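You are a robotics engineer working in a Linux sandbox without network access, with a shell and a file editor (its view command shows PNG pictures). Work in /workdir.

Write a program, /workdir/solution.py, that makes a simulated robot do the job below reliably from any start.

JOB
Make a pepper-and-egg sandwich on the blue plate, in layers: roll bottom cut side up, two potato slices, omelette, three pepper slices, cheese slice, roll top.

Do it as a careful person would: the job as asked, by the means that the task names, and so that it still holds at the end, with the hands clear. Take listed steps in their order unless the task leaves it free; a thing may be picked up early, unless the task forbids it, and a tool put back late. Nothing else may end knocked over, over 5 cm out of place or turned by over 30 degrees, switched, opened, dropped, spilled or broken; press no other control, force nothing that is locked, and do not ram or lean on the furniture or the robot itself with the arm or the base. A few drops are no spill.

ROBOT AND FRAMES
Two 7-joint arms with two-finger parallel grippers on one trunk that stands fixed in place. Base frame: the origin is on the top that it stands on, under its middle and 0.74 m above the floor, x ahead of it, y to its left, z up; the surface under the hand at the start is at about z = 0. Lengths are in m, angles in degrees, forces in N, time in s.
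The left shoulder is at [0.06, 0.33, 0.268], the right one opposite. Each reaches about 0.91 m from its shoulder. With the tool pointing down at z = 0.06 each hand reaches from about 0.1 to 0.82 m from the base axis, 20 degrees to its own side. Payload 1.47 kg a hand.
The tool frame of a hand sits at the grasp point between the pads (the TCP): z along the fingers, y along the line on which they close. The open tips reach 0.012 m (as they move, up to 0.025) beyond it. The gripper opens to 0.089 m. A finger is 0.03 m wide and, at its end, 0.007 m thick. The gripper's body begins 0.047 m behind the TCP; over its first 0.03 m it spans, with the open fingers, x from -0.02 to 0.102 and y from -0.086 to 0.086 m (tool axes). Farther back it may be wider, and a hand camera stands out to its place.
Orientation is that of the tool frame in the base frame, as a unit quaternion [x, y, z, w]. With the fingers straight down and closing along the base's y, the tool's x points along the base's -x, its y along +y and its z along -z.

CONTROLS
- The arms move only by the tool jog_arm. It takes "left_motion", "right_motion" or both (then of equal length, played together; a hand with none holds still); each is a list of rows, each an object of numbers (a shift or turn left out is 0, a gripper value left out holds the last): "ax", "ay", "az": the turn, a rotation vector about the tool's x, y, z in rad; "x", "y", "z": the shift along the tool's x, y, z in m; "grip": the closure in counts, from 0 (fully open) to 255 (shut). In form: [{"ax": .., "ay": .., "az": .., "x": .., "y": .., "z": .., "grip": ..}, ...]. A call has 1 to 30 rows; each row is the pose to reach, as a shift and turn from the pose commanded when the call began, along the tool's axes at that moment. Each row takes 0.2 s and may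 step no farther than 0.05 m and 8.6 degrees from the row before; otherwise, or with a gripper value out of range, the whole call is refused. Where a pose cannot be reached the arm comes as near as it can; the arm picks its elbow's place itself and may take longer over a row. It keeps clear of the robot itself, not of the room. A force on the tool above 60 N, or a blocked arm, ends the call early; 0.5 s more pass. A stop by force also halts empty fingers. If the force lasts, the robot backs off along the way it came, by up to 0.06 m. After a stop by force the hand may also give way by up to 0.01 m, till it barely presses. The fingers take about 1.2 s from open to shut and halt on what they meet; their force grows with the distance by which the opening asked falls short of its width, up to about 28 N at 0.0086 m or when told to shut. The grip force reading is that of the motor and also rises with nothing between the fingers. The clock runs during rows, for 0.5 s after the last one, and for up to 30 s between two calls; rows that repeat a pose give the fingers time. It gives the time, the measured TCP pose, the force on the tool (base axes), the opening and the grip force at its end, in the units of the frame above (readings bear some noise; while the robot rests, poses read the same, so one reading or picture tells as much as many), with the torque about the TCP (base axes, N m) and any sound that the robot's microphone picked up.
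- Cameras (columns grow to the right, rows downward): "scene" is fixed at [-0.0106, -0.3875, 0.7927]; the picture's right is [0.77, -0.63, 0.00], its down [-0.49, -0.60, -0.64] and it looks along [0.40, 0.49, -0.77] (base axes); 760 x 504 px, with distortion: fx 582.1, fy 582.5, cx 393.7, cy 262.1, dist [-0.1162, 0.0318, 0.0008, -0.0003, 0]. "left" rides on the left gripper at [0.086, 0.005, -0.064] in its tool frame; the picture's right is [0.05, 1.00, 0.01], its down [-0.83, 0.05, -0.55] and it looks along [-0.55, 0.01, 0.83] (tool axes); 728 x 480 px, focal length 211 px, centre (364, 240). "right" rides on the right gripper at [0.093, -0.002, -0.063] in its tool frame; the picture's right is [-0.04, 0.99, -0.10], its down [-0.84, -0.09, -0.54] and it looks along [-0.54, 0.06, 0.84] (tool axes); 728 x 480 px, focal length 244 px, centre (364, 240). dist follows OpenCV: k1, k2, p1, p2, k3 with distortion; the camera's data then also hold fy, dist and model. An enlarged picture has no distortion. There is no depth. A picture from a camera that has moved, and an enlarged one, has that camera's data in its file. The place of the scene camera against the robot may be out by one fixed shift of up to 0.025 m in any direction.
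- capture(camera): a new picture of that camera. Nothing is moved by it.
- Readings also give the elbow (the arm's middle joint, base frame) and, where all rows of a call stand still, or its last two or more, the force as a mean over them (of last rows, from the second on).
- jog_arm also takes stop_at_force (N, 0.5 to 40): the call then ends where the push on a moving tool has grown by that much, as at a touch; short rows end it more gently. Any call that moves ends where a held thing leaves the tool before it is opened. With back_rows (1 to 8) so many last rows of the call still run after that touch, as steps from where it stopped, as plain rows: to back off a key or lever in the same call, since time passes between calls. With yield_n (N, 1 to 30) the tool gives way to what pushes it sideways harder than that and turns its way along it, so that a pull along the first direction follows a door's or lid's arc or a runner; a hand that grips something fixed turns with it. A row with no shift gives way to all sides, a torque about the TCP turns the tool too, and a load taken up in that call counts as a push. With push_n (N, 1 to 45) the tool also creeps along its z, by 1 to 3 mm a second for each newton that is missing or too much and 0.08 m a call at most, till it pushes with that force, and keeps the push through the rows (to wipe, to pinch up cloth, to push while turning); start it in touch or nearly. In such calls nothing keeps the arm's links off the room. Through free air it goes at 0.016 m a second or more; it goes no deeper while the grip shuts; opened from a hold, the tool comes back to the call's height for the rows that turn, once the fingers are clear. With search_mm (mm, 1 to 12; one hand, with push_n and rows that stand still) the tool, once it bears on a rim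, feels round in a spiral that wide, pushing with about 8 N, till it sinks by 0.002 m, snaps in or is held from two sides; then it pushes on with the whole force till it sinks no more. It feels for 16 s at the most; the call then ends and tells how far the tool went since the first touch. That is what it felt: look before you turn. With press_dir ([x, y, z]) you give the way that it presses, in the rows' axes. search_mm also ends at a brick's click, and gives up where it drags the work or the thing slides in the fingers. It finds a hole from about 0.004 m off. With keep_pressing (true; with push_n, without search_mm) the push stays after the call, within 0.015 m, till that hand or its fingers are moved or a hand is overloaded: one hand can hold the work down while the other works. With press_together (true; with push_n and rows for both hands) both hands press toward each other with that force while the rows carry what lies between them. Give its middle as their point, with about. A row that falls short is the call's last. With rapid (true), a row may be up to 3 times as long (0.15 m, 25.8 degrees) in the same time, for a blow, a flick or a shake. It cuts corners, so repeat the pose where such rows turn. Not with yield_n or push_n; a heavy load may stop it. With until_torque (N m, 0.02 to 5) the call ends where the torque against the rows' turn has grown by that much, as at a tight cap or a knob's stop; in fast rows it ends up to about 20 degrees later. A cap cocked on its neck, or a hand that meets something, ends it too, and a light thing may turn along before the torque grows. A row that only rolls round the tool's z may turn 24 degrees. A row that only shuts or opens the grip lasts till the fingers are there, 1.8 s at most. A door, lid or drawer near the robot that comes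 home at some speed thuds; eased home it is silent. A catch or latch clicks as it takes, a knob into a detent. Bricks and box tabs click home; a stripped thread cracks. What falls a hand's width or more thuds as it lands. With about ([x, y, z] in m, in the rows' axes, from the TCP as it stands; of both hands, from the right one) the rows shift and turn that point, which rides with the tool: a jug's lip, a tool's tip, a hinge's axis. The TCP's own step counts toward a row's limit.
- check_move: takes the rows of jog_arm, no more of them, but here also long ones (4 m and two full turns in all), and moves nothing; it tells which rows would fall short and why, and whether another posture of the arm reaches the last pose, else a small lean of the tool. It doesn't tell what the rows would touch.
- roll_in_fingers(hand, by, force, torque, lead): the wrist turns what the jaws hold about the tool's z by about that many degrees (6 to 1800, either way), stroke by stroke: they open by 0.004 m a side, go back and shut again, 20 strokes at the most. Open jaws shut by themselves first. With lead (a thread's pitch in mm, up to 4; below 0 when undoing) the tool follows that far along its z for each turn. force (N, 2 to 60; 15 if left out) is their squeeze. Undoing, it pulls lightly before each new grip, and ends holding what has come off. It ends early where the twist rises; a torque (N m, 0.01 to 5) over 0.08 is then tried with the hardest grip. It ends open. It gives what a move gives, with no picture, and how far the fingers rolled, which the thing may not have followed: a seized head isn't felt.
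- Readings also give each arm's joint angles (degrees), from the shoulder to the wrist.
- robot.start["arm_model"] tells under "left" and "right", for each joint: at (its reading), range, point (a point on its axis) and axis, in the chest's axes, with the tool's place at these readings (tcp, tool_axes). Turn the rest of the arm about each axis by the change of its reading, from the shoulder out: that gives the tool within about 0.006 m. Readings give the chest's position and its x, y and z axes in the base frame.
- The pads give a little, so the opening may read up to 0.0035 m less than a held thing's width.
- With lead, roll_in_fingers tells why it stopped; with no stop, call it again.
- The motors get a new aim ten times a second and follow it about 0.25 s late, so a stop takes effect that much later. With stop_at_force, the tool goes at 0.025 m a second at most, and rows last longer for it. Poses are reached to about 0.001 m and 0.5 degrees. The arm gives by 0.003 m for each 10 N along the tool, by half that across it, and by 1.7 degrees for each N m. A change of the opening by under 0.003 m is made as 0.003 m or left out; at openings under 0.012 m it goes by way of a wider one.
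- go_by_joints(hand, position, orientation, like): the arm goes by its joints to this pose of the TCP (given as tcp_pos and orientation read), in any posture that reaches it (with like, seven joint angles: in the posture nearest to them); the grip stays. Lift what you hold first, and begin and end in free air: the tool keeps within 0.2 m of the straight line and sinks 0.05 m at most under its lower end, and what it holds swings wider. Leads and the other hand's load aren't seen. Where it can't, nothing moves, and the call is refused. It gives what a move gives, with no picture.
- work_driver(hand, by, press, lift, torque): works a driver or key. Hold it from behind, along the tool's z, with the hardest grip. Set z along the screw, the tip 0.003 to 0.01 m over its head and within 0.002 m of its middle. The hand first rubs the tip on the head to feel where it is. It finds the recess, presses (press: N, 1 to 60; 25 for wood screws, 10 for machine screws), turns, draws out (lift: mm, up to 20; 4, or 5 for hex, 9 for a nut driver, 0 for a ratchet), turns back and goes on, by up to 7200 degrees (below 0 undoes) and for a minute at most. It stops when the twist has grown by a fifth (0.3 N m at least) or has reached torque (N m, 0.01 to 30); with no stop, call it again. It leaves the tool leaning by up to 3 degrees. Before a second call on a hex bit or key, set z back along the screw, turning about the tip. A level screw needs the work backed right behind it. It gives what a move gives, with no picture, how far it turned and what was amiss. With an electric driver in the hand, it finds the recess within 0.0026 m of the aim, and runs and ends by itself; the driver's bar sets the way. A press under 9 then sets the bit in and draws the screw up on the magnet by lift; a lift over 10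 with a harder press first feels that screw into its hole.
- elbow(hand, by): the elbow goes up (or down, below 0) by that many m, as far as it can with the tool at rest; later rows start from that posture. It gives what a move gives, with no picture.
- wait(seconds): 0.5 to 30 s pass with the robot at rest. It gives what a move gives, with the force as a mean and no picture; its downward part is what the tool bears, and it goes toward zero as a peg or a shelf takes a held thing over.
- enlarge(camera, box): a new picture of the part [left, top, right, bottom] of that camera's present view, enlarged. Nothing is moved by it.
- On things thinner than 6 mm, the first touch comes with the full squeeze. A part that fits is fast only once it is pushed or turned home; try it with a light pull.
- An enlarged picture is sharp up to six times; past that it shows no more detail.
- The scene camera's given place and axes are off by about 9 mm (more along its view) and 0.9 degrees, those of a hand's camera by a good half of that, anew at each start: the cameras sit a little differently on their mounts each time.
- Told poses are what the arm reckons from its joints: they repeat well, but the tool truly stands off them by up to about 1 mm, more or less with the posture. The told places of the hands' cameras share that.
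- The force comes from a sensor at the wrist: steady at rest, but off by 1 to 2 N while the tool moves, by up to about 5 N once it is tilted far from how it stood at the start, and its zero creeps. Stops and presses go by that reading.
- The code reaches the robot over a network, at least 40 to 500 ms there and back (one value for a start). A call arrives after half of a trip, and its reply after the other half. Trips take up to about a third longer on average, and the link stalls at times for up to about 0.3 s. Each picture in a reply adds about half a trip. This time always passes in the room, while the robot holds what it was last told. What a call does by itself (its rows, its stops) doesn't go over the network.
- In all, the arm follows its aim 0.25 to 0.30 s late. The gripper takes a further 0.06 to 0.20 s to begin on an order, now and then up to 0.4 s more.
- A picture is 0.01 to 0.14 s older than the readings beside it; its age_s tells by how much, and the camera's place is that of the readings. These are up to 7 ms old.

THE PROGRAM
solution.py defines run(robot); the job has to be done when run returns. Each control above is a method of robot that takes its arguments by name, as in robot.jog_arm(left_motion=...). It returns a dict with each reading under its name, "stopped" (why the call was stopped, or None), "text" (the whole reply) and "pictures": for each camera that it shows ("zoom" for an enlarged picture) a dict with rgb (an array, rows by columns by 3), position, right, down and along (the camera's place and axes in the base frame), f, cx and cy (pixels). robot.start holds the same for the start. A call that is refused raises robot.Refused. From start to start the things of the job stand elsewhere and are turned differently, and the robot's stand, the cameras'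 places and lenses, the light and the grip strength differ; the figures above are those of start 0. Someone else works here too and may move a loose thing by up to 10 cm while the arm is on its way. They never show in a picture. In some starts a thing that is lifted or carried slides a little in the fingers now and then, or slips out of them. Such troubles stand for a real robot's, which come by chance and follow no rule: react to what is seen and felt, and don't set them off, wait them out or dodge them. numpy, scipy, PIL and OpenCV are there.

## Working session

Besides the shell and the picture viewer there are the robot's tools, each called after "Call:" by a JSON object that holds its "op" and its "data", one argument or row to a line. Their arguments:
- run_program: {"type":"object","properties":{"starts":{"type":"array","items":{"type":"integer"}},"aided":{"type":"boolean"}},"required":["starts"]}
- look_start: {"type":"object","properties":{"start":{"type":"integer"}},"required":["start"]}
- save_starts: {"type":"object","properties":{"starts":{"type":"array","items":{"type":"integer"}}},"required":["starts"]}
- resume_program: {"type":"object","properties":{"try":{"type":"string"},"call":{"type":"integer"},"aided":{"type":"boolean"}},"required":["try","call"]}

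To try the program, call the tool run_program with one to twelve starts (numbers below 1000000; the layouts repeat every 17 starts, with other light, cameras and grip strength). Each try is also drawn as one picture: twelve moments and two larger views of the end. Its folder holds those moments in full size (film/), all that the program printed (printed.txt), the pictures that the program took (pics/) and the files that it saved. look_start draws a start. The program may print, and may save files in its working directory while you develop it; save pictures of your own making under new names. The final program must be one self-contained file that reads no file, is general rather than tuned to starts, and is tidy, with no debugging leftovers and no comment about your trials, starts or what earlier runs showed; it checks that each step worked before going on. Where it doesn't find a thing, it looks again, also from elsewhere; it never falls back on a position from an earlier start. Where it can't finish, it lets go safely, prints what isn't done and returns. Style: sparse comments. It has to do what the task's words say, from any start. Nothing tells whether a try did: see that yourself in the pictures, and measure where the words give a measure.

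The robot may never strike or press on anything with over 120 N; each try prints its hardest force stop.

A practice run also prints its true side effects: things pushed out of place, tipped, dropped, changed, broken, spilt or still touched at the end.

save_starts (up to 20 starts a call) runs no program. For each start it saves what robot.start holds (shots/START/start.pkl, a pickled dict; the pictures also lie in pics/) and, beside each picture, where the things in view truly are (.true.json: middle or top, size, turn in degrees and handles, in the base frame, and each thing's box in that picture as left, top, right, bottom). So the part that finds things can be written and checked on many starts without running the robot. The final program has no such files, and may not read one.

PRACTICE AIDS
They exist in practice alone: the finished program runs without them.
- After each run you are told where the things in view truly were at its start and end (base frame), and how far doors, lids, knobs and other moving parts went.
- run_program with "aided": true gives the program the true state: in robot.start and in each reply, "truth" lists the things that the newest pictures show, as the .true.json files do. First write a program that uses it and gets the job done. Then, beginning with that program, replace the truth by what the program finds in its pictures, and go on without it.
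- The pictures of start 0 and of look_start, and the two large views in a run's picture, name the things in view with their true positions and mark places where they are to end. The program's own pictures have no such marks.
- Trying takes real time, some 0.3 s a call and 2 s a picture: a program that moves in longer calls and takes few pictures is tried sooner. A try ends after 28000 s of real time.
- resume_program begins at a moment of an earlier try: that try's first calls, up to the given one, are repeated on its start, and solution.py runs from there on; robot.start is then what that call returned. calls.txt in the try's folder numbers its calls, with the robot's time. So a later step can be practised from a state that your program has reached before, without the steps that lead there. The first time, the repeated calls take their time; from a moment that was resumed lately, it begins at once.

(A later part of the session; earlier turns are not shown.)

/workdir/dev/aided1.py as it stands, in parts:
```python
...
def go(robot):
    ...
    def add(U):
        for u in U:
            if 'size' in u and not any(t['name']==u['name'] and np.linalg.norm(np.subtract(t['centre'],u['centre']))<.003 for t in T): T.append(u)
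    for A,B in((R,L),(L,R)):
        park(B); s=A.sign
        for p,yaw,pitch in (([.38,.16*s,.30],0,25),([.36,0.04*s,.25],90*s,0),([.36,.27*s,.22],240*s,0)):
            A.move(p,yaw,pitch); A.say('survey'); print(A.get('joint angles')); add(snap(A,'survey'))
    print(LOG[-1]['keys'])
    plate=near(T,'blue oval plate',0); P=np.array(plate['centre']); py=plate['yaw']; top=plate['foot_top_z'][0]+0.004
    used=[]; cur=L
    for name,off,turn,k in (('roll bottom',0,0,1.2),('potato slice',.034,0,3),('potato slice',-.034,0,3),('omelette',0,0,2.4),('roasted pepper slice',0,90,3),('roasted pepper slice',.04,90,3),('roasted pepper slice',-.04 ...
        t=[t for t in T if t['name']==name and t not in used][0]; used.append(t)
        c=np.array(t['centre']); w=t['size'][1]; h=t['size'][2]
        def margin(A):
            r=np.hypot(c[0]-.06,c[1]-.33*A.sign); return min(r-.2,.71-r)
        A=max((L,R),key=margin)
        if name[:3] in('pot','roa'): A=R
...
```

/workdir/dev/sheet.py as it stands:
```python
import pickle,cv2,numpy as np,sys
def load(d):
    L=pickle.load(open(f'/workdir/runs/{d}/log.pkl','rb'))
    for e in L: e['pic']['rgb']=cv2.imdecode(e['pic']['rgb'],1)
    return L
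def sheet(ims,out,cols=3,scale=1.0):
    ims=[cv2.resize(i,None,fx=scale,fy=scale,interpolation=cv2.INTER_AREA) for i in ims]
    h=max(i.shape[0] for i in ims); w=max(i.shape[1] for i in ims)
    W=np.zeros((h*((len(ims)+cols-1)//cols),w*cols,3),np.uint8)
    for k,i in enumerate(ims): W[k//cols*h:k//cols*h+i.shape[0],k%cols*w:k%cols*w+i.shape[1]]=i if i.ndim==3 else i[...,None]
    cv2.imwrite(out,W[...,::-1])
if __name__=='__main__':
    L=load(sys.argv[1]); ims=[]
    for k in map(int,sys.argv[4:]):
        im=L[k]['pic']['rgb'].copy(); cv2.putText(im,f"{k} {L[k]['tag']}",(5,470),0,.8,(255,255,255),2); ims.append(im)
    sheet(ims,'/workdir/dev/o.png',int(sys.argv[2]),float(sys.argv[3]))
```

Call:
{"op": "run_program", "data": {
  "starts": [1,3,4,6,8,9,10,13,14,15,16,17],
  "aided": true
}}

```text
start 1: the program ran to its end; ended at 37 s after 18 calls; force stops 0; side effects: none; picture: runs/006_start1/film.png
truly, at the start (base frame, m): roll bottom middle [0.339, 0.295, 0.018], turned 87.0 degrees; potato slice middle [0.315, -0.305, 0.019], turned 137.0 degrees; potato slice middle [0.389, -0.345, 0.019], turned -23.0 degrees; omelette middle [0.237, -0.266, 0.021], turned 88.0 degrees; roasted pepper slice middle [0.318, -0.204, 0.018], turned -98.0 degrees; roasted pepper slice middle [0.363, -0.228, 0.018], turned -69.0 degrees; roasted pepper slice middle [0.406, -0.235, 0.018], turned 120.0 degrees; cheese slice middle [0.232, 0.186, 0.037], turned -99.0 degrees; roll top middle [0.46, -0.044, 0.02], turned 71.0 degrees; blue oval plate middle [0.287, -0.008, 0.018], turned -104.0 degrees; beech cutting board middle [0.305, -0.043, 0.004], turned -90.0 degrees; black griddle middle [0.306, -0.266, 0.016], turned 90.0 degrees;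 cheddar block middle [0.23, 0.187, 0.022], turned 92.0 degrees
truly, at the end (base frame, m): roll bottom middle [0.339, 0.295, 0.018], turned 87.0 degrees; potato slice middle [0.315, -0.305, 0.019], turned 137.0 degrees; potato slice middle [0.389, -0.345, 0.019], turned -23.0 degrees; omelette middle [0.237, -0.266, 0.021], turned 88.0 degrees; roasted pepper slice middle [0.318, -0.204, 0.018], turned -98.0 degrees; roasted pepper slice middle [0.363, -0.228, 0.018], turned -69.0 degrees; roasted pepper slice middle [0.406, -0.235, 0.018], turned 120.0 degrees; cheese slice middle [0.232, 0.186, 0.037], turned -99.0 degrees; roll top middle [0.46, -0.044, 0.02], turned 71.0 degrees; blue oval plate middle [0.287, -0.008, 0.018], turned -104.0 degrees; cheddar block middle [0.23, 0.187, 0.022], turned 92.0 degrees; beech cutting board middle [0.305, -0.043, 0.004], turned -90.0 degrees; napkin middle [0.096, -0.564, 0.015], its own corners [[0.145, -0.536, -0.001], [0.192, -0.612, -0.001], [0.093, -0.632, -0.001], [0.016, -0.438, -0.001]], 33% lying open; black griddle middle [0.306, -0.266, 0.016], turned 90.0 degrees

start 3: the program ran to its end; ended at 32 s after 18 calls; force stops 0; side effects: none; picture: runs/006_start3/film.png
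truly, at the start (base frame, m): roll bottom middle [0.398, 0.196, 0.016], turned 91.0 degrees; potato slice middle [0.371, -0.256, 0.017], turned 105.0 degrees; potato slice middle [0.443, -0.268, 0.017], turned -19.0 degrees; omelette middle [0.279, -0.233, 0.019], turned 90.0 degrees; roasted pepper slice middle [0.331, -0.16, 0.015], turned -76.0 degrees; roasted pepper slice middle [0.385, -0.179, 0.015], turned -89.0 degrees; roasted pepper slice middle [0.429, -0.133, 0.015], turned 135.0 degrees; cheese slice middle [0.222, 0.249, 0.035], turned -87.0 degrees; roll top middle [0.307, 0.277, 0.021], turned 111.0 degrees; blue oval plate middle [0.289, 0.052, 0.016], turned -101.0 degrees; black griddle middle [0.343, -0.217, 0.014], turned 104.0 degrees; cheddar block middle [0.222, 0.252, 0.02], turned 102.0 degrees; beech cutting board middle [0.319, 0.016, 0.001], turned -85.0 degrees
truly, at the end (base frame, m): roll bottom middle [0.398, 0.196, 0.016], turned 91.0 degrees; potato slice middle [0.371, -0.256, 0.017], turned 105.0 degrees; potato slice middle [0.443, -0.268, 0.017], turned -19.0 degrees; omelette middle [0.279, -0.233, 0.019], turned 90.0 degrees; roasted pepper slice middle [0.331, -0.16, 0.015], turned -76.0 degrees; roasted pepper slice middle [0.385, -0.179, 0.015], turned -89.0 degrees; roasted pepper slice middle [0.429, -0.133, 0.015], turned 135.0 degrees; cheese slice middle [0.222, 0.249, 0.035], turned -87.0 degrees; roll top middle [0.307, 0.277, 0.021], turned 111.0 degrees; blue oval plate middle [0.289, 0.052, 0.016], turned -101.0 degrees; cheddar block middle [0.222, 0.252, 0.02], turned 102.0 degrees; beech cutting board middle [0.319, 0.016, 0.001], turned -85.0 degrees; napkin middle [0.191, -0.552, 0.013], its own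 corners [[0.236, -0.518, -0.004], [0.293, -0.587, -0.004], [0.197, -0.62, -0.004], [0.095, -0.438, -0.004]], 33% lying open; black griddle middle [0.343, -0.217, 0.014], turned 104.0 degrees

start 4: the program ran to its end; ended at 39 s after 18 calls; force stops 0; side effects: none; picture: runs/006_start4/film.png
truly, at the start (base frame, m): roll bottom middle [0.531, 0.015, 0.007], turned 113.0 degrees; potato slice middle [0.413, -0.276, 0.012], turned 68.0 degrees; potato slice middle [0.427, -0.2, 0.012], turned -121.0 degrees; omelette middle [0.343, -0.354, 0.014], turned -168.0 degrees; roasted pepper slice middle [0.287, -0.29, 0.011], turned -15.0 degrees; roasted pepper slice middle [0.284, -0.24, 0.011], turned 180.0 degrees; roasted pepper slice middle [0.294, -0.191, 0.011], turned 168.0 degrees; cheese slice middle [0.297, 0.199, 0.029], turned -174.0 degrees; roll top middle [0.465, 0.294, 0.016], turned -10.0 degrees; blue oval plate middle [0.322, -0.023, 0.011], turned -76.0 degrees; black griddle middle [0.363, -0.284, 0.009], turned -177.0 degrees; cheddar block middle [0.294, 0.194, 0.014], turned 161.0 degrees; beech cutting board middle [0.366, -0.052, -0.004], turned -93.0 degrees
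truly, at the end (base frame, m): roll bottom middle [0.531, 0.015, 0.007], turned 113.0 degrees; potato slice middle [0.413, -0.276, 0.012], turned 68.0 degrees; potato slice middle [0.427, -0.2, 0.012], turned -121.0 degrees; omelette middle [0.343, -0.354, 0.014], turned -168.0 degrees; roasted pepper slice middle [0.287, -0.29, 0.011], turned -15.0 degrees; roasted pepper slice middle [0.284, -0.24, 0.011], turned 180.0 degrees; roasted pepper slice middle [0.294, -0.191, 0.011], turned 168.0 degrees; cheese slice middle [0.297, 0.199, 0.029], turned -174.0 degrees; roll top middle [0.465, 0.294, 0.016], turned -10.0 degrees; blue oval plate middle [0.322, -0.023, 0.011], turned -76.0 degrees; cheddar block middle [0.294, 0.194, 0.014], turned 161.0 degrees; beech cutting board middle [0.366, -0.052, -0.004], turned -93.0 degrees; black griddle middle [0.363, -0.284, 0.009], turned -177.0 degrees; napkin middle [0.089, -0.592, 0.007], its own corners [[0.14, -0.568, -0.009], [0.181, -0.648, -0.009], [0.08, -0.66, -0.009], [0.02, -0.46, -0.009]], 33% lying open

start 6: the program crashed; ended at 9 s after 6 calls; force stops 0; side effects: none; picture: runs/006_start6/film.png
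truly, at the start (base frame, m): roll bottom middle [0.313, -0.407, 0.023], turned -173.0 degrees; potato slice middle [0.339, -0.327, 0.019], turned 120.0 degrees; potato slice middle [0.381, -0.26, 0.019], turned -76.0 degrees; omelette middle [0.393, 0.209, 0.018], turned -85.0 degrees; roasted pepper slice middle [0.25, -0.348, 0.019], turned -4.0 degrees; roasted pepper slice middle [0.261, -0.308, 0.019], turned -15.0 degrees; roasted pepper slice middle [0.251, -0.246, 0.019], turned 9.0 degrees; cheese slice middle [0.274, 0.156, 0.037], turned -108.0 degrees; roll top middle [0.459, 0.037, 0.024], turned -149.0 degrees; blue oval plate middle [0.301, -0.067, 0.019], turned -110.0 degrees; beech cutting board middle [0.336, -0.081, 0.004], turned -95.0 degrees; black griddle middle [0.305, -0.34, 0.016], turned 177.0 degrees; napkin middle [0.075, -0.577, 0.016], its own corners [[0.126, -0.554, -0.001], [0.166, -0.635, -0.001], [0.065, -0.645, -0.001], [0.008, -0.444, -0.001]], 33% lying open
truly, at the end (base frame, m): roll bottom middle [0.313, -0.407, 0.023], turned -173.0 degrees; potato slice middle [0.339, -0.327, 0.019], turned 120.0 degrees; potato slice middle [0.381, -0.26, 0.019], turned -76.0 degrees; omelette middle [0.393, 0.209, 0.018], turned -85.0 degrees; roasted pepper slice middle [0.25, -0.348, 0.019], turned -4.0 degrees; roasted pepper slice middle [0.261, -0.308, 0.019], turned -15.0 degrees; roasted pepper slice middle [0.251, -0.246, 0.019], turned 9.0 degrees; cheese slice middle [0.274, 0.156, 0.037], turned -108.0 degrees; roll top middle [0.459, 0.037, 0.024], turned -149.0 degrees; blue oval plate middle [0.301, -0.067, 0.019], turned -110.0 degrees; beech cutting board middle [0.336, -0.081, 0.004], turned -95.0 degrees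; black griddle middle [0.305, -0.34, 0.016], turned 177.0 degrees
short t 8.3 p [0.3849, -0.0877, 0.2916] F [-0.3, -0.1, -0.1] w 0.0889 gf 0.1
Traceback (most recent call last):
  File "solution.py", line 78, in run
    try: go(robot)
         ~~^^^^^^^
  File "solution.py", line 87, in go
    A.move(p,yaw,pitch); snap(A,'survey')
    ~~~~~~^^^^^^^^^^^^^
  File "solution.py", line 36, in move
    s.jog([s.row(p0 + (p - p0) * i / n, ori(y0 + (yaw - y0) * i / n, t0+(pitch-t0)*i/n), grip) for i in range(k + 1, min(n, k + 30) + 1)], **kw)
    ~~~~~^^^^^^^^^^^^^^^^^^^^^^^^^^^^^^^^^^^^^^^^^^^^^^^^^^^^^^^^^^^^^^^^^^^^^^^^^^^^^^^^^^^^^^^^^^^^^^^^^^^^^^^^^^^^^^^^^^^^^^^^^^^^^^^^^^^^^^^
  File "solution.py", line 28, in jog
    s.last = s.r.jog_arm(**{f'{s.side}_motion': rows}, **kw)
             ~~~~~~~~~~~^^^^^^^^^^^^^^^^^^^^^^^^^^^^^^^^^^^^
Refused: row 1 steps farther than a row can; nothing moved

start 8: the program crashed; ended at 9 s after 6 calls; force stops 0; side effects: none; picture: runs/006_start8/film.png
truly, at the start (base frame, m): roll bottom middle [0.3, -0.315, 0.018], turned 101.0 degrees; potato slice middle [0.373, -0.325, 0.015], turned 73.0 degrees; potato slice middle [0.454, -0.351, 0.015], turned -55.0 degrees; omelette middle [0.415, 0.083, 0.013], turned 96.0 degrees; roasted pepper slice middle [0.345, -0.257, 0.014], turned -76.0 degrees; roasted pepper slice middle [0.405, -0.223, 0.014], turned -90.0 degrees; roasted pepper slice middle [0.439, -0.242, 0.014], turned -84.0 degrees; cheese slice middle [0.198, 0.132, 0.033], turned 88.0 degrees; roll top middle [0.385, 0.281, 0.019], turned 87.0 degrees; blue oval plate middle [0.296, -0.049, 0.014], turned -85.0 degrees; beech cutting board middle [0.326, -0.075, 0.0], turned -83.0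 degrees; black griddle middle [0.36, -0.295, 0.012], turned 97.0 degrees; cheddar block middle [0.201, 0.132, 0.018], turned -94.0 degrees; napkin middle [0.122, -0.604, 0.011], its own corners [[0.169, -0.573, -0.005], [0.221, -0.646, -0.005], [0.123, -0.673, -0.005], [0.035, -0.484, -0.005]], 33% lying open
truly, at the end (base frame, m): roll bottom middle [0.3, -0.315, 0.018], turned 101.0 degrees; potato slice middle [0.373, -0.325, 0.015], turned 73.0 degrees; potato slice middle [0.454, -0.351, 0.015], turned -55.0 degrees; omelette middle [0.415, 0.083, 0.013], turned 96.0 degrees; roasted pepper slice middle [0.345, -0.257, 0.014], turned -76.0 degrees; roasted pepper slice middle [0.405, -0.223, 0.014], turned -90.0 degrees; roasted pepper slice middle [0.439, -0.242, 0.014], turned -84.0 degrees; cheese slice middle [0.198, 0.132, 0.033], turned 88.0 degrees; roll top middle [0.385, 0.281, 0.019], turned 87.0 degrees; blue oval plate middle [0.296, -0.049, 0.014], turned -85.0 degrees; beech cutting board middle [0.326, -0.075, 0.0], turned -83.0 degrees; black griddle middle [0.36, -0.295, 0.012], turned 97.0 degrees; cheddar block middle [0.201, 0.132, 0.018], turned -94.0 degrees
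short t 8.8 p [0.3837, -0.0874, 0.2917] F [0.0, 0.2, -0.4] w 0.0888 gf 0.1
Traceback (most recent call last):
  File "solution.py", line 78, in run
    try: go(robot)
         ~~^^^^^^^
  File "solution.py", line 87, in go
    A.move(p,yaw,pitch); snap(A,'survey')
    ~~~~~~^^^^^^^^^^^^^
  File "solution.py", line 36, in move
    s.jog([s.row(p0 + (p - p0) * i / n, ori(y0 + (yaw - y0) * i / n, t0+(pitch-t0)*i/n), grip) for i in range(k + 1, min(n, k + 30) + 1)], **kw)
    ~~~~~^^^^^^^^^^^^^^^^^^^^^^^^^^^^^^^^^^^^^^^^^^^^^^^^^^^^^^^^^^^^^^^^^^^^^^^^^^^^^^^^^^^^^^^^^^^^^^^^^^^^^^^^^^^^^^^^^^^^^^^^^^^^^^^^^^^^^^^
  File "solution.py", line 28, in jog
    s.last = s.r.jog_arm(**{f'{s.side}_motion': rows}, **kw)
             ~~~~~~~~~~~^^^^^^^^^^^^^^^^^^^^^^^^^^^^^^^^^^^^
Refused: row 1 steps farther than a row can; nothing moved

start 9: the program ran to its end; ended at 37 s after 18 calls; force stops 0; side effects: none; picture: runs/006_start9/film.png
truly, at the start (base frame, m): roll bottom middle [0.574, 0.147, 0.013], turned -176.0 degrees; potato slice middle [0.363, -0.298, 0.019], turned -179.0 degrees; potato slice middle [0.44, -0.31, 0.019], turned -26.0 degrees; omelette middle [0.298, -0.248, 0.021], turned -98.0 degrees; roasted pepper slice middle [0.367, -0.201, 0.018], turned -54.0 degrees; roasted pepper slice middle [0.414, -0.192, 0.018], turned -79.0 degrees; roasted pepper slice middle [0.46, -0.199, 0.018], turned 125.0 degrees; cheese slice middle [0.3, 0.225, 0.038], turned -174.0 degrees; roll top middle [0.55, 0.281, 0.022], turned -11.0 degrees; blue oval plate middle [0.357, -0.006, 0.018], turned -105.0 degrees; black griddle middle [0.364, -0.255, 0.016], turned 84.0 degrees; beech cutting board middle [0.376, -0.019, 0.004],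 turned -94.0 degrees; cheddar block middle [0.3, 0.231, 0.022], turned -173.0 degrees
truly, at the end (base frame, m): roll bottom middle [0.574, 0.147, 0.013], turned -176.0 degrees; potato slice middle [0.363, -0.298, 0.019], turned -179.0 degrees; potato slice middle [0.44, -0.31, 0.019], turned -26.0 degrees; omelette middle [0.298, -0.248, 0.021], turned -98.0 degrees; roasted pepper slice middle [0.367, -0.201, 0.018], turned -54.0 degrees; roasted pepper slice middle [0.414, -0.192, 0.018], turned -79.0 degrees; roasted pepper slice middle [0.46, -0.199, 0.018], turned 125.0 degrees; cheese slice middle [0.3, 0.225, 0.038], turned -174.0 degrees; roll top middle [0.55, 0.281, 0.022], turned -11.0 degrees; blue oval plate middle [0.357, -0.006, 0.018], turned -105.0 degrees; cheddar block middle [0.3, 0.231, 0.022], turned -173.0 degrees; beech cutting board middle [0.376, -0.019, 0.004], turned -94.0 degrees; napkin middle [0.157, -0.539, 0.015], its own corners [[0.205, -0.511, -0.001], [0.252, -0.587, -0.001], [0.153, -0.607, -0.001], [0.078, -0.412, -0.001]], 33% lying open; black griddle middle [0.364, -0.255, 0.016], turned 84.0 degrees

start 10: the program ran to its end; ended at 32 s after 18 calls; force stops 0; side effects: none; picture: runs/006_start10/film.png
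truly, at the start (base frame, m): roll bottom middle [0.49, 0.315, 0.011], turned 37.0 degrees; potato slice middle [0.441, -0.333, 0.013], turned -48.0 degrees; potato slice middle [0.51, -0.335, 0.013], turned -142.0 degrees; omelette middle [0.352, -0.291, 0.015], turned 119.0 degrees; roasted pepper slice middle [0.39, -0.217, 0.011], turned -117.0 degrees; roasted pepper slice middle [0.451, -0.228, 0.011], turned -94.0 degrees; roasted pepper slice middle [0.51, -0.233, 0.011], turned -50.0 degrees; cheese slice middle [0.29, 0.18, 0.029], turned 0.0 degrees; roll top middle [0.227, -0.001, 0.013], turned 102.0 degrees; blue oval plate middle [0.374, -0.043, 0.011], turned -71.0 degrees; cheddar block middle [0.29, 0.183, 0.015], turned 160.0 degrees; beech cutting board middle [0.394, -0.045, -0.003], turned -85.0 degrees; black griddle middle [0.421, -0.277, 0.01], turned 101.0 degrees
truly, at the end (base frame, m): roll bottom middle [0.49, 0.315, 0.011], turned 37.0 degrees; potato slice middle [0.441, -0.333, 0.013], turned -48.0 degrees; omelette middle [0.352, -0.291, 0.015], turned 119.0 degrees; roasted pepper slice middle [0.39, -0.217, 0.011], turned -117.0 degrees; roasted pepper slice middle [0.451, -0.228, 0.011], turned -94.0 degrees; cheese slice middle [0.29, 0.18, 0.029], turned 0.0 degrees; roll top middle [0.227, -0.001, 0.013], turned 102.0 degrees; blue oval plate middle [0.374, -0.043, 0.011], turned -71.0 degrees; cheddar block middle [0.29, 0.183, 0.015], turned 160.0 degrees; napkin middle [0.23, -0.624, 0.008], its own corners [[0.275, -0.591, -0.008], [0.331, -0.661, -0.008], [0.235, -0.692, -0.008], [0.137, -0.508, -0.008]], 33% lying open; beech cutting board middle [0.394, -0.045, -0.003], turned -85.0 degrees; black griddle middle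 [0.421, -0.277, 0.01], turned 101.0 degrees

start 13: the program ran to its end; ended at 37 s after 18 calls; force stops 0; side effects: none; picture: runs/006_start13/film.png
truly, at the start (base frame, m): roll bottom middle [0.517, 0.211, 0.008], turned -73.0 degrees; potato slice middle [0.359, -0.336, 0.021], turned 146.0 degrees; potato slice middle [0.453, -0.311, 0.021], turned -156.0 degrees; omelette middle [0.292, -0.249, 0.023], turned -102.0 degrees; roasted pepper slice middle [0.357, -0.212, 0.02], turned -93.0 degrees; roasted pepper slice middle [0.405, -0.199, 0.02], turned -73.0 degrees; roasted pepper slice middle [0.456, -0.203, 0.02], turned 102.0 degrees; cheese slice middle [0.254, 0.196, 0.037], turned 2.0 degrees; roll top middle [0.382, 0.247, 0.025], turned 123.0 degrees; blue oval plate middle [0.315, -0.001, 0.02], turned -97.0 degrees; black griddle middle [0.356, -0.261, 0.019], turned 91.0 degrees; beech cutting board middle [0.346, -0.041, 0.006], turned -87.0 degrees; cheddar block middle [0.25, 0.197, 0.023], turned -152.0 degrees
truly, at the end (base frame, m): roll bottom middle [0.517, 0.211, 0.008], turned -73.0 degrees; potato slice middle [0.359, -0.336, 0.021], turned 146.0 degrees; potato slice middle [0.453, -0.311, 0.021], turned -156.0 degrees; omelette middle [0.292, -0.249, 0.023], turned -102.0 degrees; roasted pepper slice middle [0.357, -0.212, 0.02], turned -93.0 degrees; roasted pepper slice middle [0.405, -0.199, 0.02], turned -73.0 degrees; roasted pepper slice middle [0.456, -0.203, 0.02], turned 102.0 degrees; cheese slice middle [0.254, 0.196, 0.037], turned 2.0 degrees; roll top middle [0.382, 0.247, 0.025], turned 123.0 degrees; blue oval plate middle [0.315, -0.001, 0.02], turned -97.0 degrees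; cheddar block middle [0.25, 0.197, 0.023], turned -152.0 degrees; napkin middle [0.2, -0.578, 0.017], its own corners [[0.245, -0.545, 0.0], [0.301, -0.616, 0.0], [0.204, -0.647, 0.0], [0.108, -0.461, 0.0]], 33% lying open; beech cutting board middle [0.346, -0.041, 0.006], turned -87.0 degrees; black griddle middle [0.356, -0.261, 0.019], turned 91.0 degrees

start 14: the program ran to its end; ended at 39 s after 18 calls; force stops 0; side effects: none; picture: runs/006_start14/film.png
truly, at the start (base frame, m): roll bottom middle [0.436, 0.239, 0.012], turned -35.0 degrees; potato slice middle [0.343, -0.29, 0.013], turned -120.0 degrees; potato slice middle [0.41, -0.312, 0.013], turned -22.0 degrees; omelette middle [0.253, -0.256, 0.015], turned 89.0 degrees; roasted pepper slice middle [0.319, -0.198, 0.012], turned -82.0 degrees; roasted pepper slice middle [0.367, -0.191, 0.012], turned 112.0 degrees; roasted pepper slice middle [0.418, -0.155, 0.012], turned 105.0 degrees; cheese slice middle [0.229, 0.207, 0.03], turned 113.0 degrees; roll top middle [0.317, 0.23, 0.017], turned 98.0 degrees; blue oval plate middle [0.283, 0.022, 0.012], turned -102.0 degrees; black griddle middle [0.322, -0.243, 0.01], turned 97.0 degrees; cheddar block middle [0.224, 0.208, 0.015], turned 107.0 degrees; beech cutting board middle [0.312, -0.016, -0.002], turned -88.0 degrees
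truly, at the end (base frame, m): roll bottom middle [0.436, 0.239, 0.012], turned -35.0 degrees; potato slice middle [0.343, -0.29, 0.013], turned -120.0 degrees; potato slice middle [0.41, -0.312, 0.013], turned -22.0 degrees; omelette middle [0.253, -0.256, 0.015], turned 89.0 degrees; roasted pepper slice middle [0.319, -0.198, 0.012], turned -82.0 degrees; roasted pepper slice middle [0.367, -0.191, 0.012], turned 112.0 degrees; roasted pepper slice middle [0.418, -0.155, 0.012], turned 105.0 degrees; cheese slice middle [0.229, 0.207, 0.03], turned 113.0 degrees; roll top middle [0.317, 0.23, 0.017], turned 98.0 degrees; blue oval plate middle [0.283, 0.022, 0.012], turned -102.0 degrees; cheddar block middle [0.224, 0.208, 0.015], turned 107.0 degrees; beech cutting board middle [0.312, -0.016, -0.002], turned -88.0 degrees; napkin middle [0.135, -0.587, 0.009], its own corners [[0.182, -0.557, -0.007], [0.234, -0.629, -0.007], [0.136, -0.656, -0.007], [0.048, -0.467, -0.007]], 33% lying open; black griddle middle [0.322, -0.243, 0.01], turned 97.0 degrees

start 15: the program ran to its end; ended at 37 s after 18 calls; force stops 0; side effects: none; picture: runs/006_start15/film.png
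truly, at the start (base frame, m): roll bottom middle [0.471, 0.027, 0.011], turned -93.0 degrees; potato slice middle [0.421, -0.306, 0.012], turned 12.0 degrees; potato slice middle [0.504, -0.287, 0.012], turned -14.0 degrees; omelette middle [0.327, -0.256, 0.014], turned -88.0 degrees; roasted pepper slice middle [0.369, -0.179, 0.011], turned -43.0 degrees; roasted pepper slice middle [0.432, -0.179, 0.011], turned -68.0 degrees; roasted pepper slice middle [0.475, -0.165, 0.011], turned 138.0 degrees; cheese slice middle [0.232, 0.188, 0.027], turned 111.0 degrees; roll top middle [0.316, 0.263, 0.016], turned -35.0 degrees; blue oval plate middle [0.34, -0.004, 0.011], turned -79.0 degrees; black griddle middle [0.397, -0.254, 0.009], turned 101.0 degrees; beech cutting board middle [0.38, -0.036, -0.003], turned -82.0 degrees; cheddar block middle [0.228, 0.187, 0.013], turned -84.0 degrees
truly, at the end (base frame, m): roll bottom middle [0.471, 0.027, 0.011], turned -93.0 degrees; potato slice middle [0.421, -0.306, 0.012], turned 12.0 degrees; potato slice middle [0.504, -0.287, 0.012], turned -14.0 degrees; omelette middle [0.327, -0.256, 0.014], turned -88.0 degrees; roasted pepper slice middle [0.369, -0.179, 0.011], turned -43.0 degrees; roasted pepper slice middle [0.432, -0.179, 0.011], turned -68.0 degrees; roasted pepper slice middle [0.475, -0.165, 0.011], turned 138.0 degrees; cheese slice middle [0.232, 0.188, 0.027], turned 111.0 degrees; roll top middle [0.316, 0.263, 0.016], turned -35.0 degrees; blue oval plate middle [0.34, -0.004, 0.011], turned -79.0 degrees; cheddar block middle [0.228, 0.187, 0.013], turned -84.0 degrees; napkin middle [0.196, -0.581, 0.008], its own corners [[0.242, -0.548, -0.009], [0.296, -0.619, -0.009], [0.199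, -0.649, -0.009], [0.104, -0.463, -0.009]], 33% lying open; beech cutting board middle [0.38, -0.036, -0.003], turned -82.0 degrees; black griddle middle [0.397, -0.254, 0.009], turned 101.0 degrees

start 16: the program ran to its end; ended at 34 s after 18 calls; force stops 0; side effects: none; picture: runs/006_start16/film.png
truly, at the start (base frame, m): roll bottom middle [0.55, 0.145, 0.01], turned 51.0 degrees; potato slice middle [0.336, -0.313, 0.015], turned 149.0 degrees; potato slice middle [0.411, -0.296, 0.015], turned -28.0 degrees; omelette middle [0.264, -0.225, 0.016], turned -98.0 degrees; roasted pepper slice middle [0.349, -0.164, 0.013], turned 68.0 degrees; roasted pepper slice middle [0.382, -0.189, 0.013], turned 47.0 degrees; roasted pepper slice middle [0.438, -0.199, 0.013], turned -150.0 degrees; cheese slice middle [0.3, 0.245, 0.033], turned -104.0 degrees; roll top middle [0.4, 0.252, 0.019], turned -84.0 degrees; blue oval plate middle [0.341, 0.025, 0.014], turned -92.0 degrees; black griddle middle [0.334, -0.233, 0.011], turned 84.0 degrees; beech cutting board middle [0.362, -0.008, 0.0], turned -96.0 degrees; cheddar block middle [0.296, 0.247, 0.018], turned 84.0 degrees
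truly, at the end (base frame, m): roll bottom middle [0.55, 0.145, 0.01], turned 51.0 degrees; potato slice middle [0.336, -0.313, 0.015], turned 149.0 degrees; potato slice middle [0.411, -0.296, 0.015], turned -28.0 degrees; omelette middle [0.264, -0.225, 0.016], turned -98.0 degrees; roasted pepper slice middle [0.349, -0.164, 0.013], turned 68.0 degrees; roasted pepper slice middle [0.382, -0.189, 0.013], turned 47.0 degrees; roasted pepper slice middle [0.438, -0.199, 0.013], turned -150.0 degrees; cheese slice middle [0.3, 0.245, 0.033], turned -104.0 degrees; roll top middle [0.4, 0.252, 0.019], turned -84.0 degrees; blue oval plate middle [0.341, 0.025, 0.014], turned -92.0 degrees; cheddar block middle [0.296, 0.247, 0.018], turned 84.0 degrees; beech cutting board middle [0.362, -0.008, 0.0], turned -96.0 degrees; napkin middle [0.123, -0.566, 0.011], its own corners [[0.172, -0.539, -0.006], [0.219, -0.616, -0.006], [0.119, -0.635, -0.006], [0.045, -0.44, -0.006]], 33% lying open; black griddle middle [0.334, -0.233, 0.011], turned 84.0 degrees

start 17: the program ran to its end; ended at 41 s after 18 calls; force stops 0; side effects: none; picture: runs/006_start17/film.png
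truly, at the start (base frame, m): roll bottom middle [0.545, 0.188, 0.009], turned 91.0 degrees; potato slice middle [0.345, -0.279, 0.021], turned -19.0 degrees; potato slice middle [0.44, -0.273, 0.021], turned -7.0 degrees; omelette middle [0.261, -0.18, 0.023], turned 91.0 degrees; roasted pepper slice middle [0.33, -0.156, 0.02], turned -48.0 degrees; roasted pepper slice middle [0.376, -0.144, 0.02], turned 125.0 degrees; roasted pepper slice middle [0.446, -0.178, 0.02], turned -83.0 degrees; cheese slice middle [0.245, 0.243, 0.038], turned 107.0 degrees; roll top middle [0.168, 0.214, 0.019], turned 90.0 degrees; blue oval plate middle [0.312, 0.048, 0.02], turned -74.0 degrees; black griddle middle [0.339, -0.207, 0.018], turned 87.0 degrees; cheddar block middle [0.242, 0.247, 0.024], turned 97.0 degrees; beech cutting board middle [0.34, 0.001, 0.006], turned -89.0 degrees
truly, at the end (base frame, m): roll bottom middle [0.545, 0.188, 0.009], turned 91.0 degrees; potato slice middle [0.44, -0.273, 0.021], turned -7.0 degrees; omelette middle [0.261, -0.18, 0.023], turned 91.0 degrees; roasted pepper slice middle [0.33, -0.156, 0.02], turned -48.0 degrees; roasted pepper slice middle [0.376, -0.144, 0.02], turned 125.0 degrees; roasted pepper slice middle [0.446, -0.178, 0.02], turned -83.0 degrees; cheese slice middle [0.245, 0.243, 0.038], turned 107.0 degrees; roll top middle [0.168, 0.214, 0.019], turned 90.0 degrees; blue oval plate middle [0.312, 0.048, 0.02], turned -74.0 degrees; cheddar block middle [0.242, 0.247, 0.024], turned 97.0 degrees; beech cutting board middle [0.34, 0.001, 0.006], turned -89.0 degrees; napkin middle [0.152, -0.535, 0.017], its own corners [[0.2, -0.508, 0.001], [0.248, -0.583, 0.001], [0.148, -0.604, 0.001], [0.072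, -0.41, 0.001]], 33% lying open; black griddle middle [0.339, -0.207, 0.018], turned 87.0 degrees
```

```bash
cd /workdir && cat > dev/t1.py <<'E'
import sys,glob,os
from sheet import *
def ortho(p,z,x0=.08,x1=.68,y0=-.47,y1=.43,res=.0018):
    X,Y=np.meshgrid(np.arange(x0,x1,res),np.arange(y0,y1,res),indexing='ij')
    v=np.stack([X,Y,X*0+z],-1)-p['position']; d=np.maximum(v@p['along'],1e-3)
    return cv2.remap(p['rgb'],(p['cx']-.5+p['f']*(v@p['right'])/d).astype('f4'),(p['cy']-.5+p['f']*(v@p['down'])/d).astype('f4'),1)
if __name__=='__main__':
    ims=[]
    for d in sorted(glob.glob('/workdir/runs/006*')):
        L=load(os.path.basename(d))
        im=ortho(L[4 if len(L)>4 else 0]['pic'],.02); cv2.putText(im,d[23:],(5,20),0,.7,(255,255,255),2); ims.append(im)
    sheet(ims,'/workdir/dev/o.png',3)
    ims=[]
    for d in('004_start0','004_start10'):
      L=load(d)
      for tag in ('low roll bottom','low omelette','low potato slice','low roasted pepper slice'):
        e=[e for e in L if e['tag']==tag][0]; t=min([t for t in e['truth'] if t['name']==tag[4:]],key=lambda t:np.linalg.norm(t['centre']-e['pos'])); c=t['centre']
        im=ortho(e['pic'],t['foot_top_z'][1],c[0]-.095,c[0]+.095,c[1]-.095,c[1]+.095,.0005)
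        ims.append(cv2.warpAffine(im,cv2.getRotationMatrix2D((190,190),90-t['yaw'],1),(380,380))[90:290])
    sheet(ims,'/workdir/dev/o2.png',4)
E
cd dev && python3 t1.py
```

```text
(no output)
```

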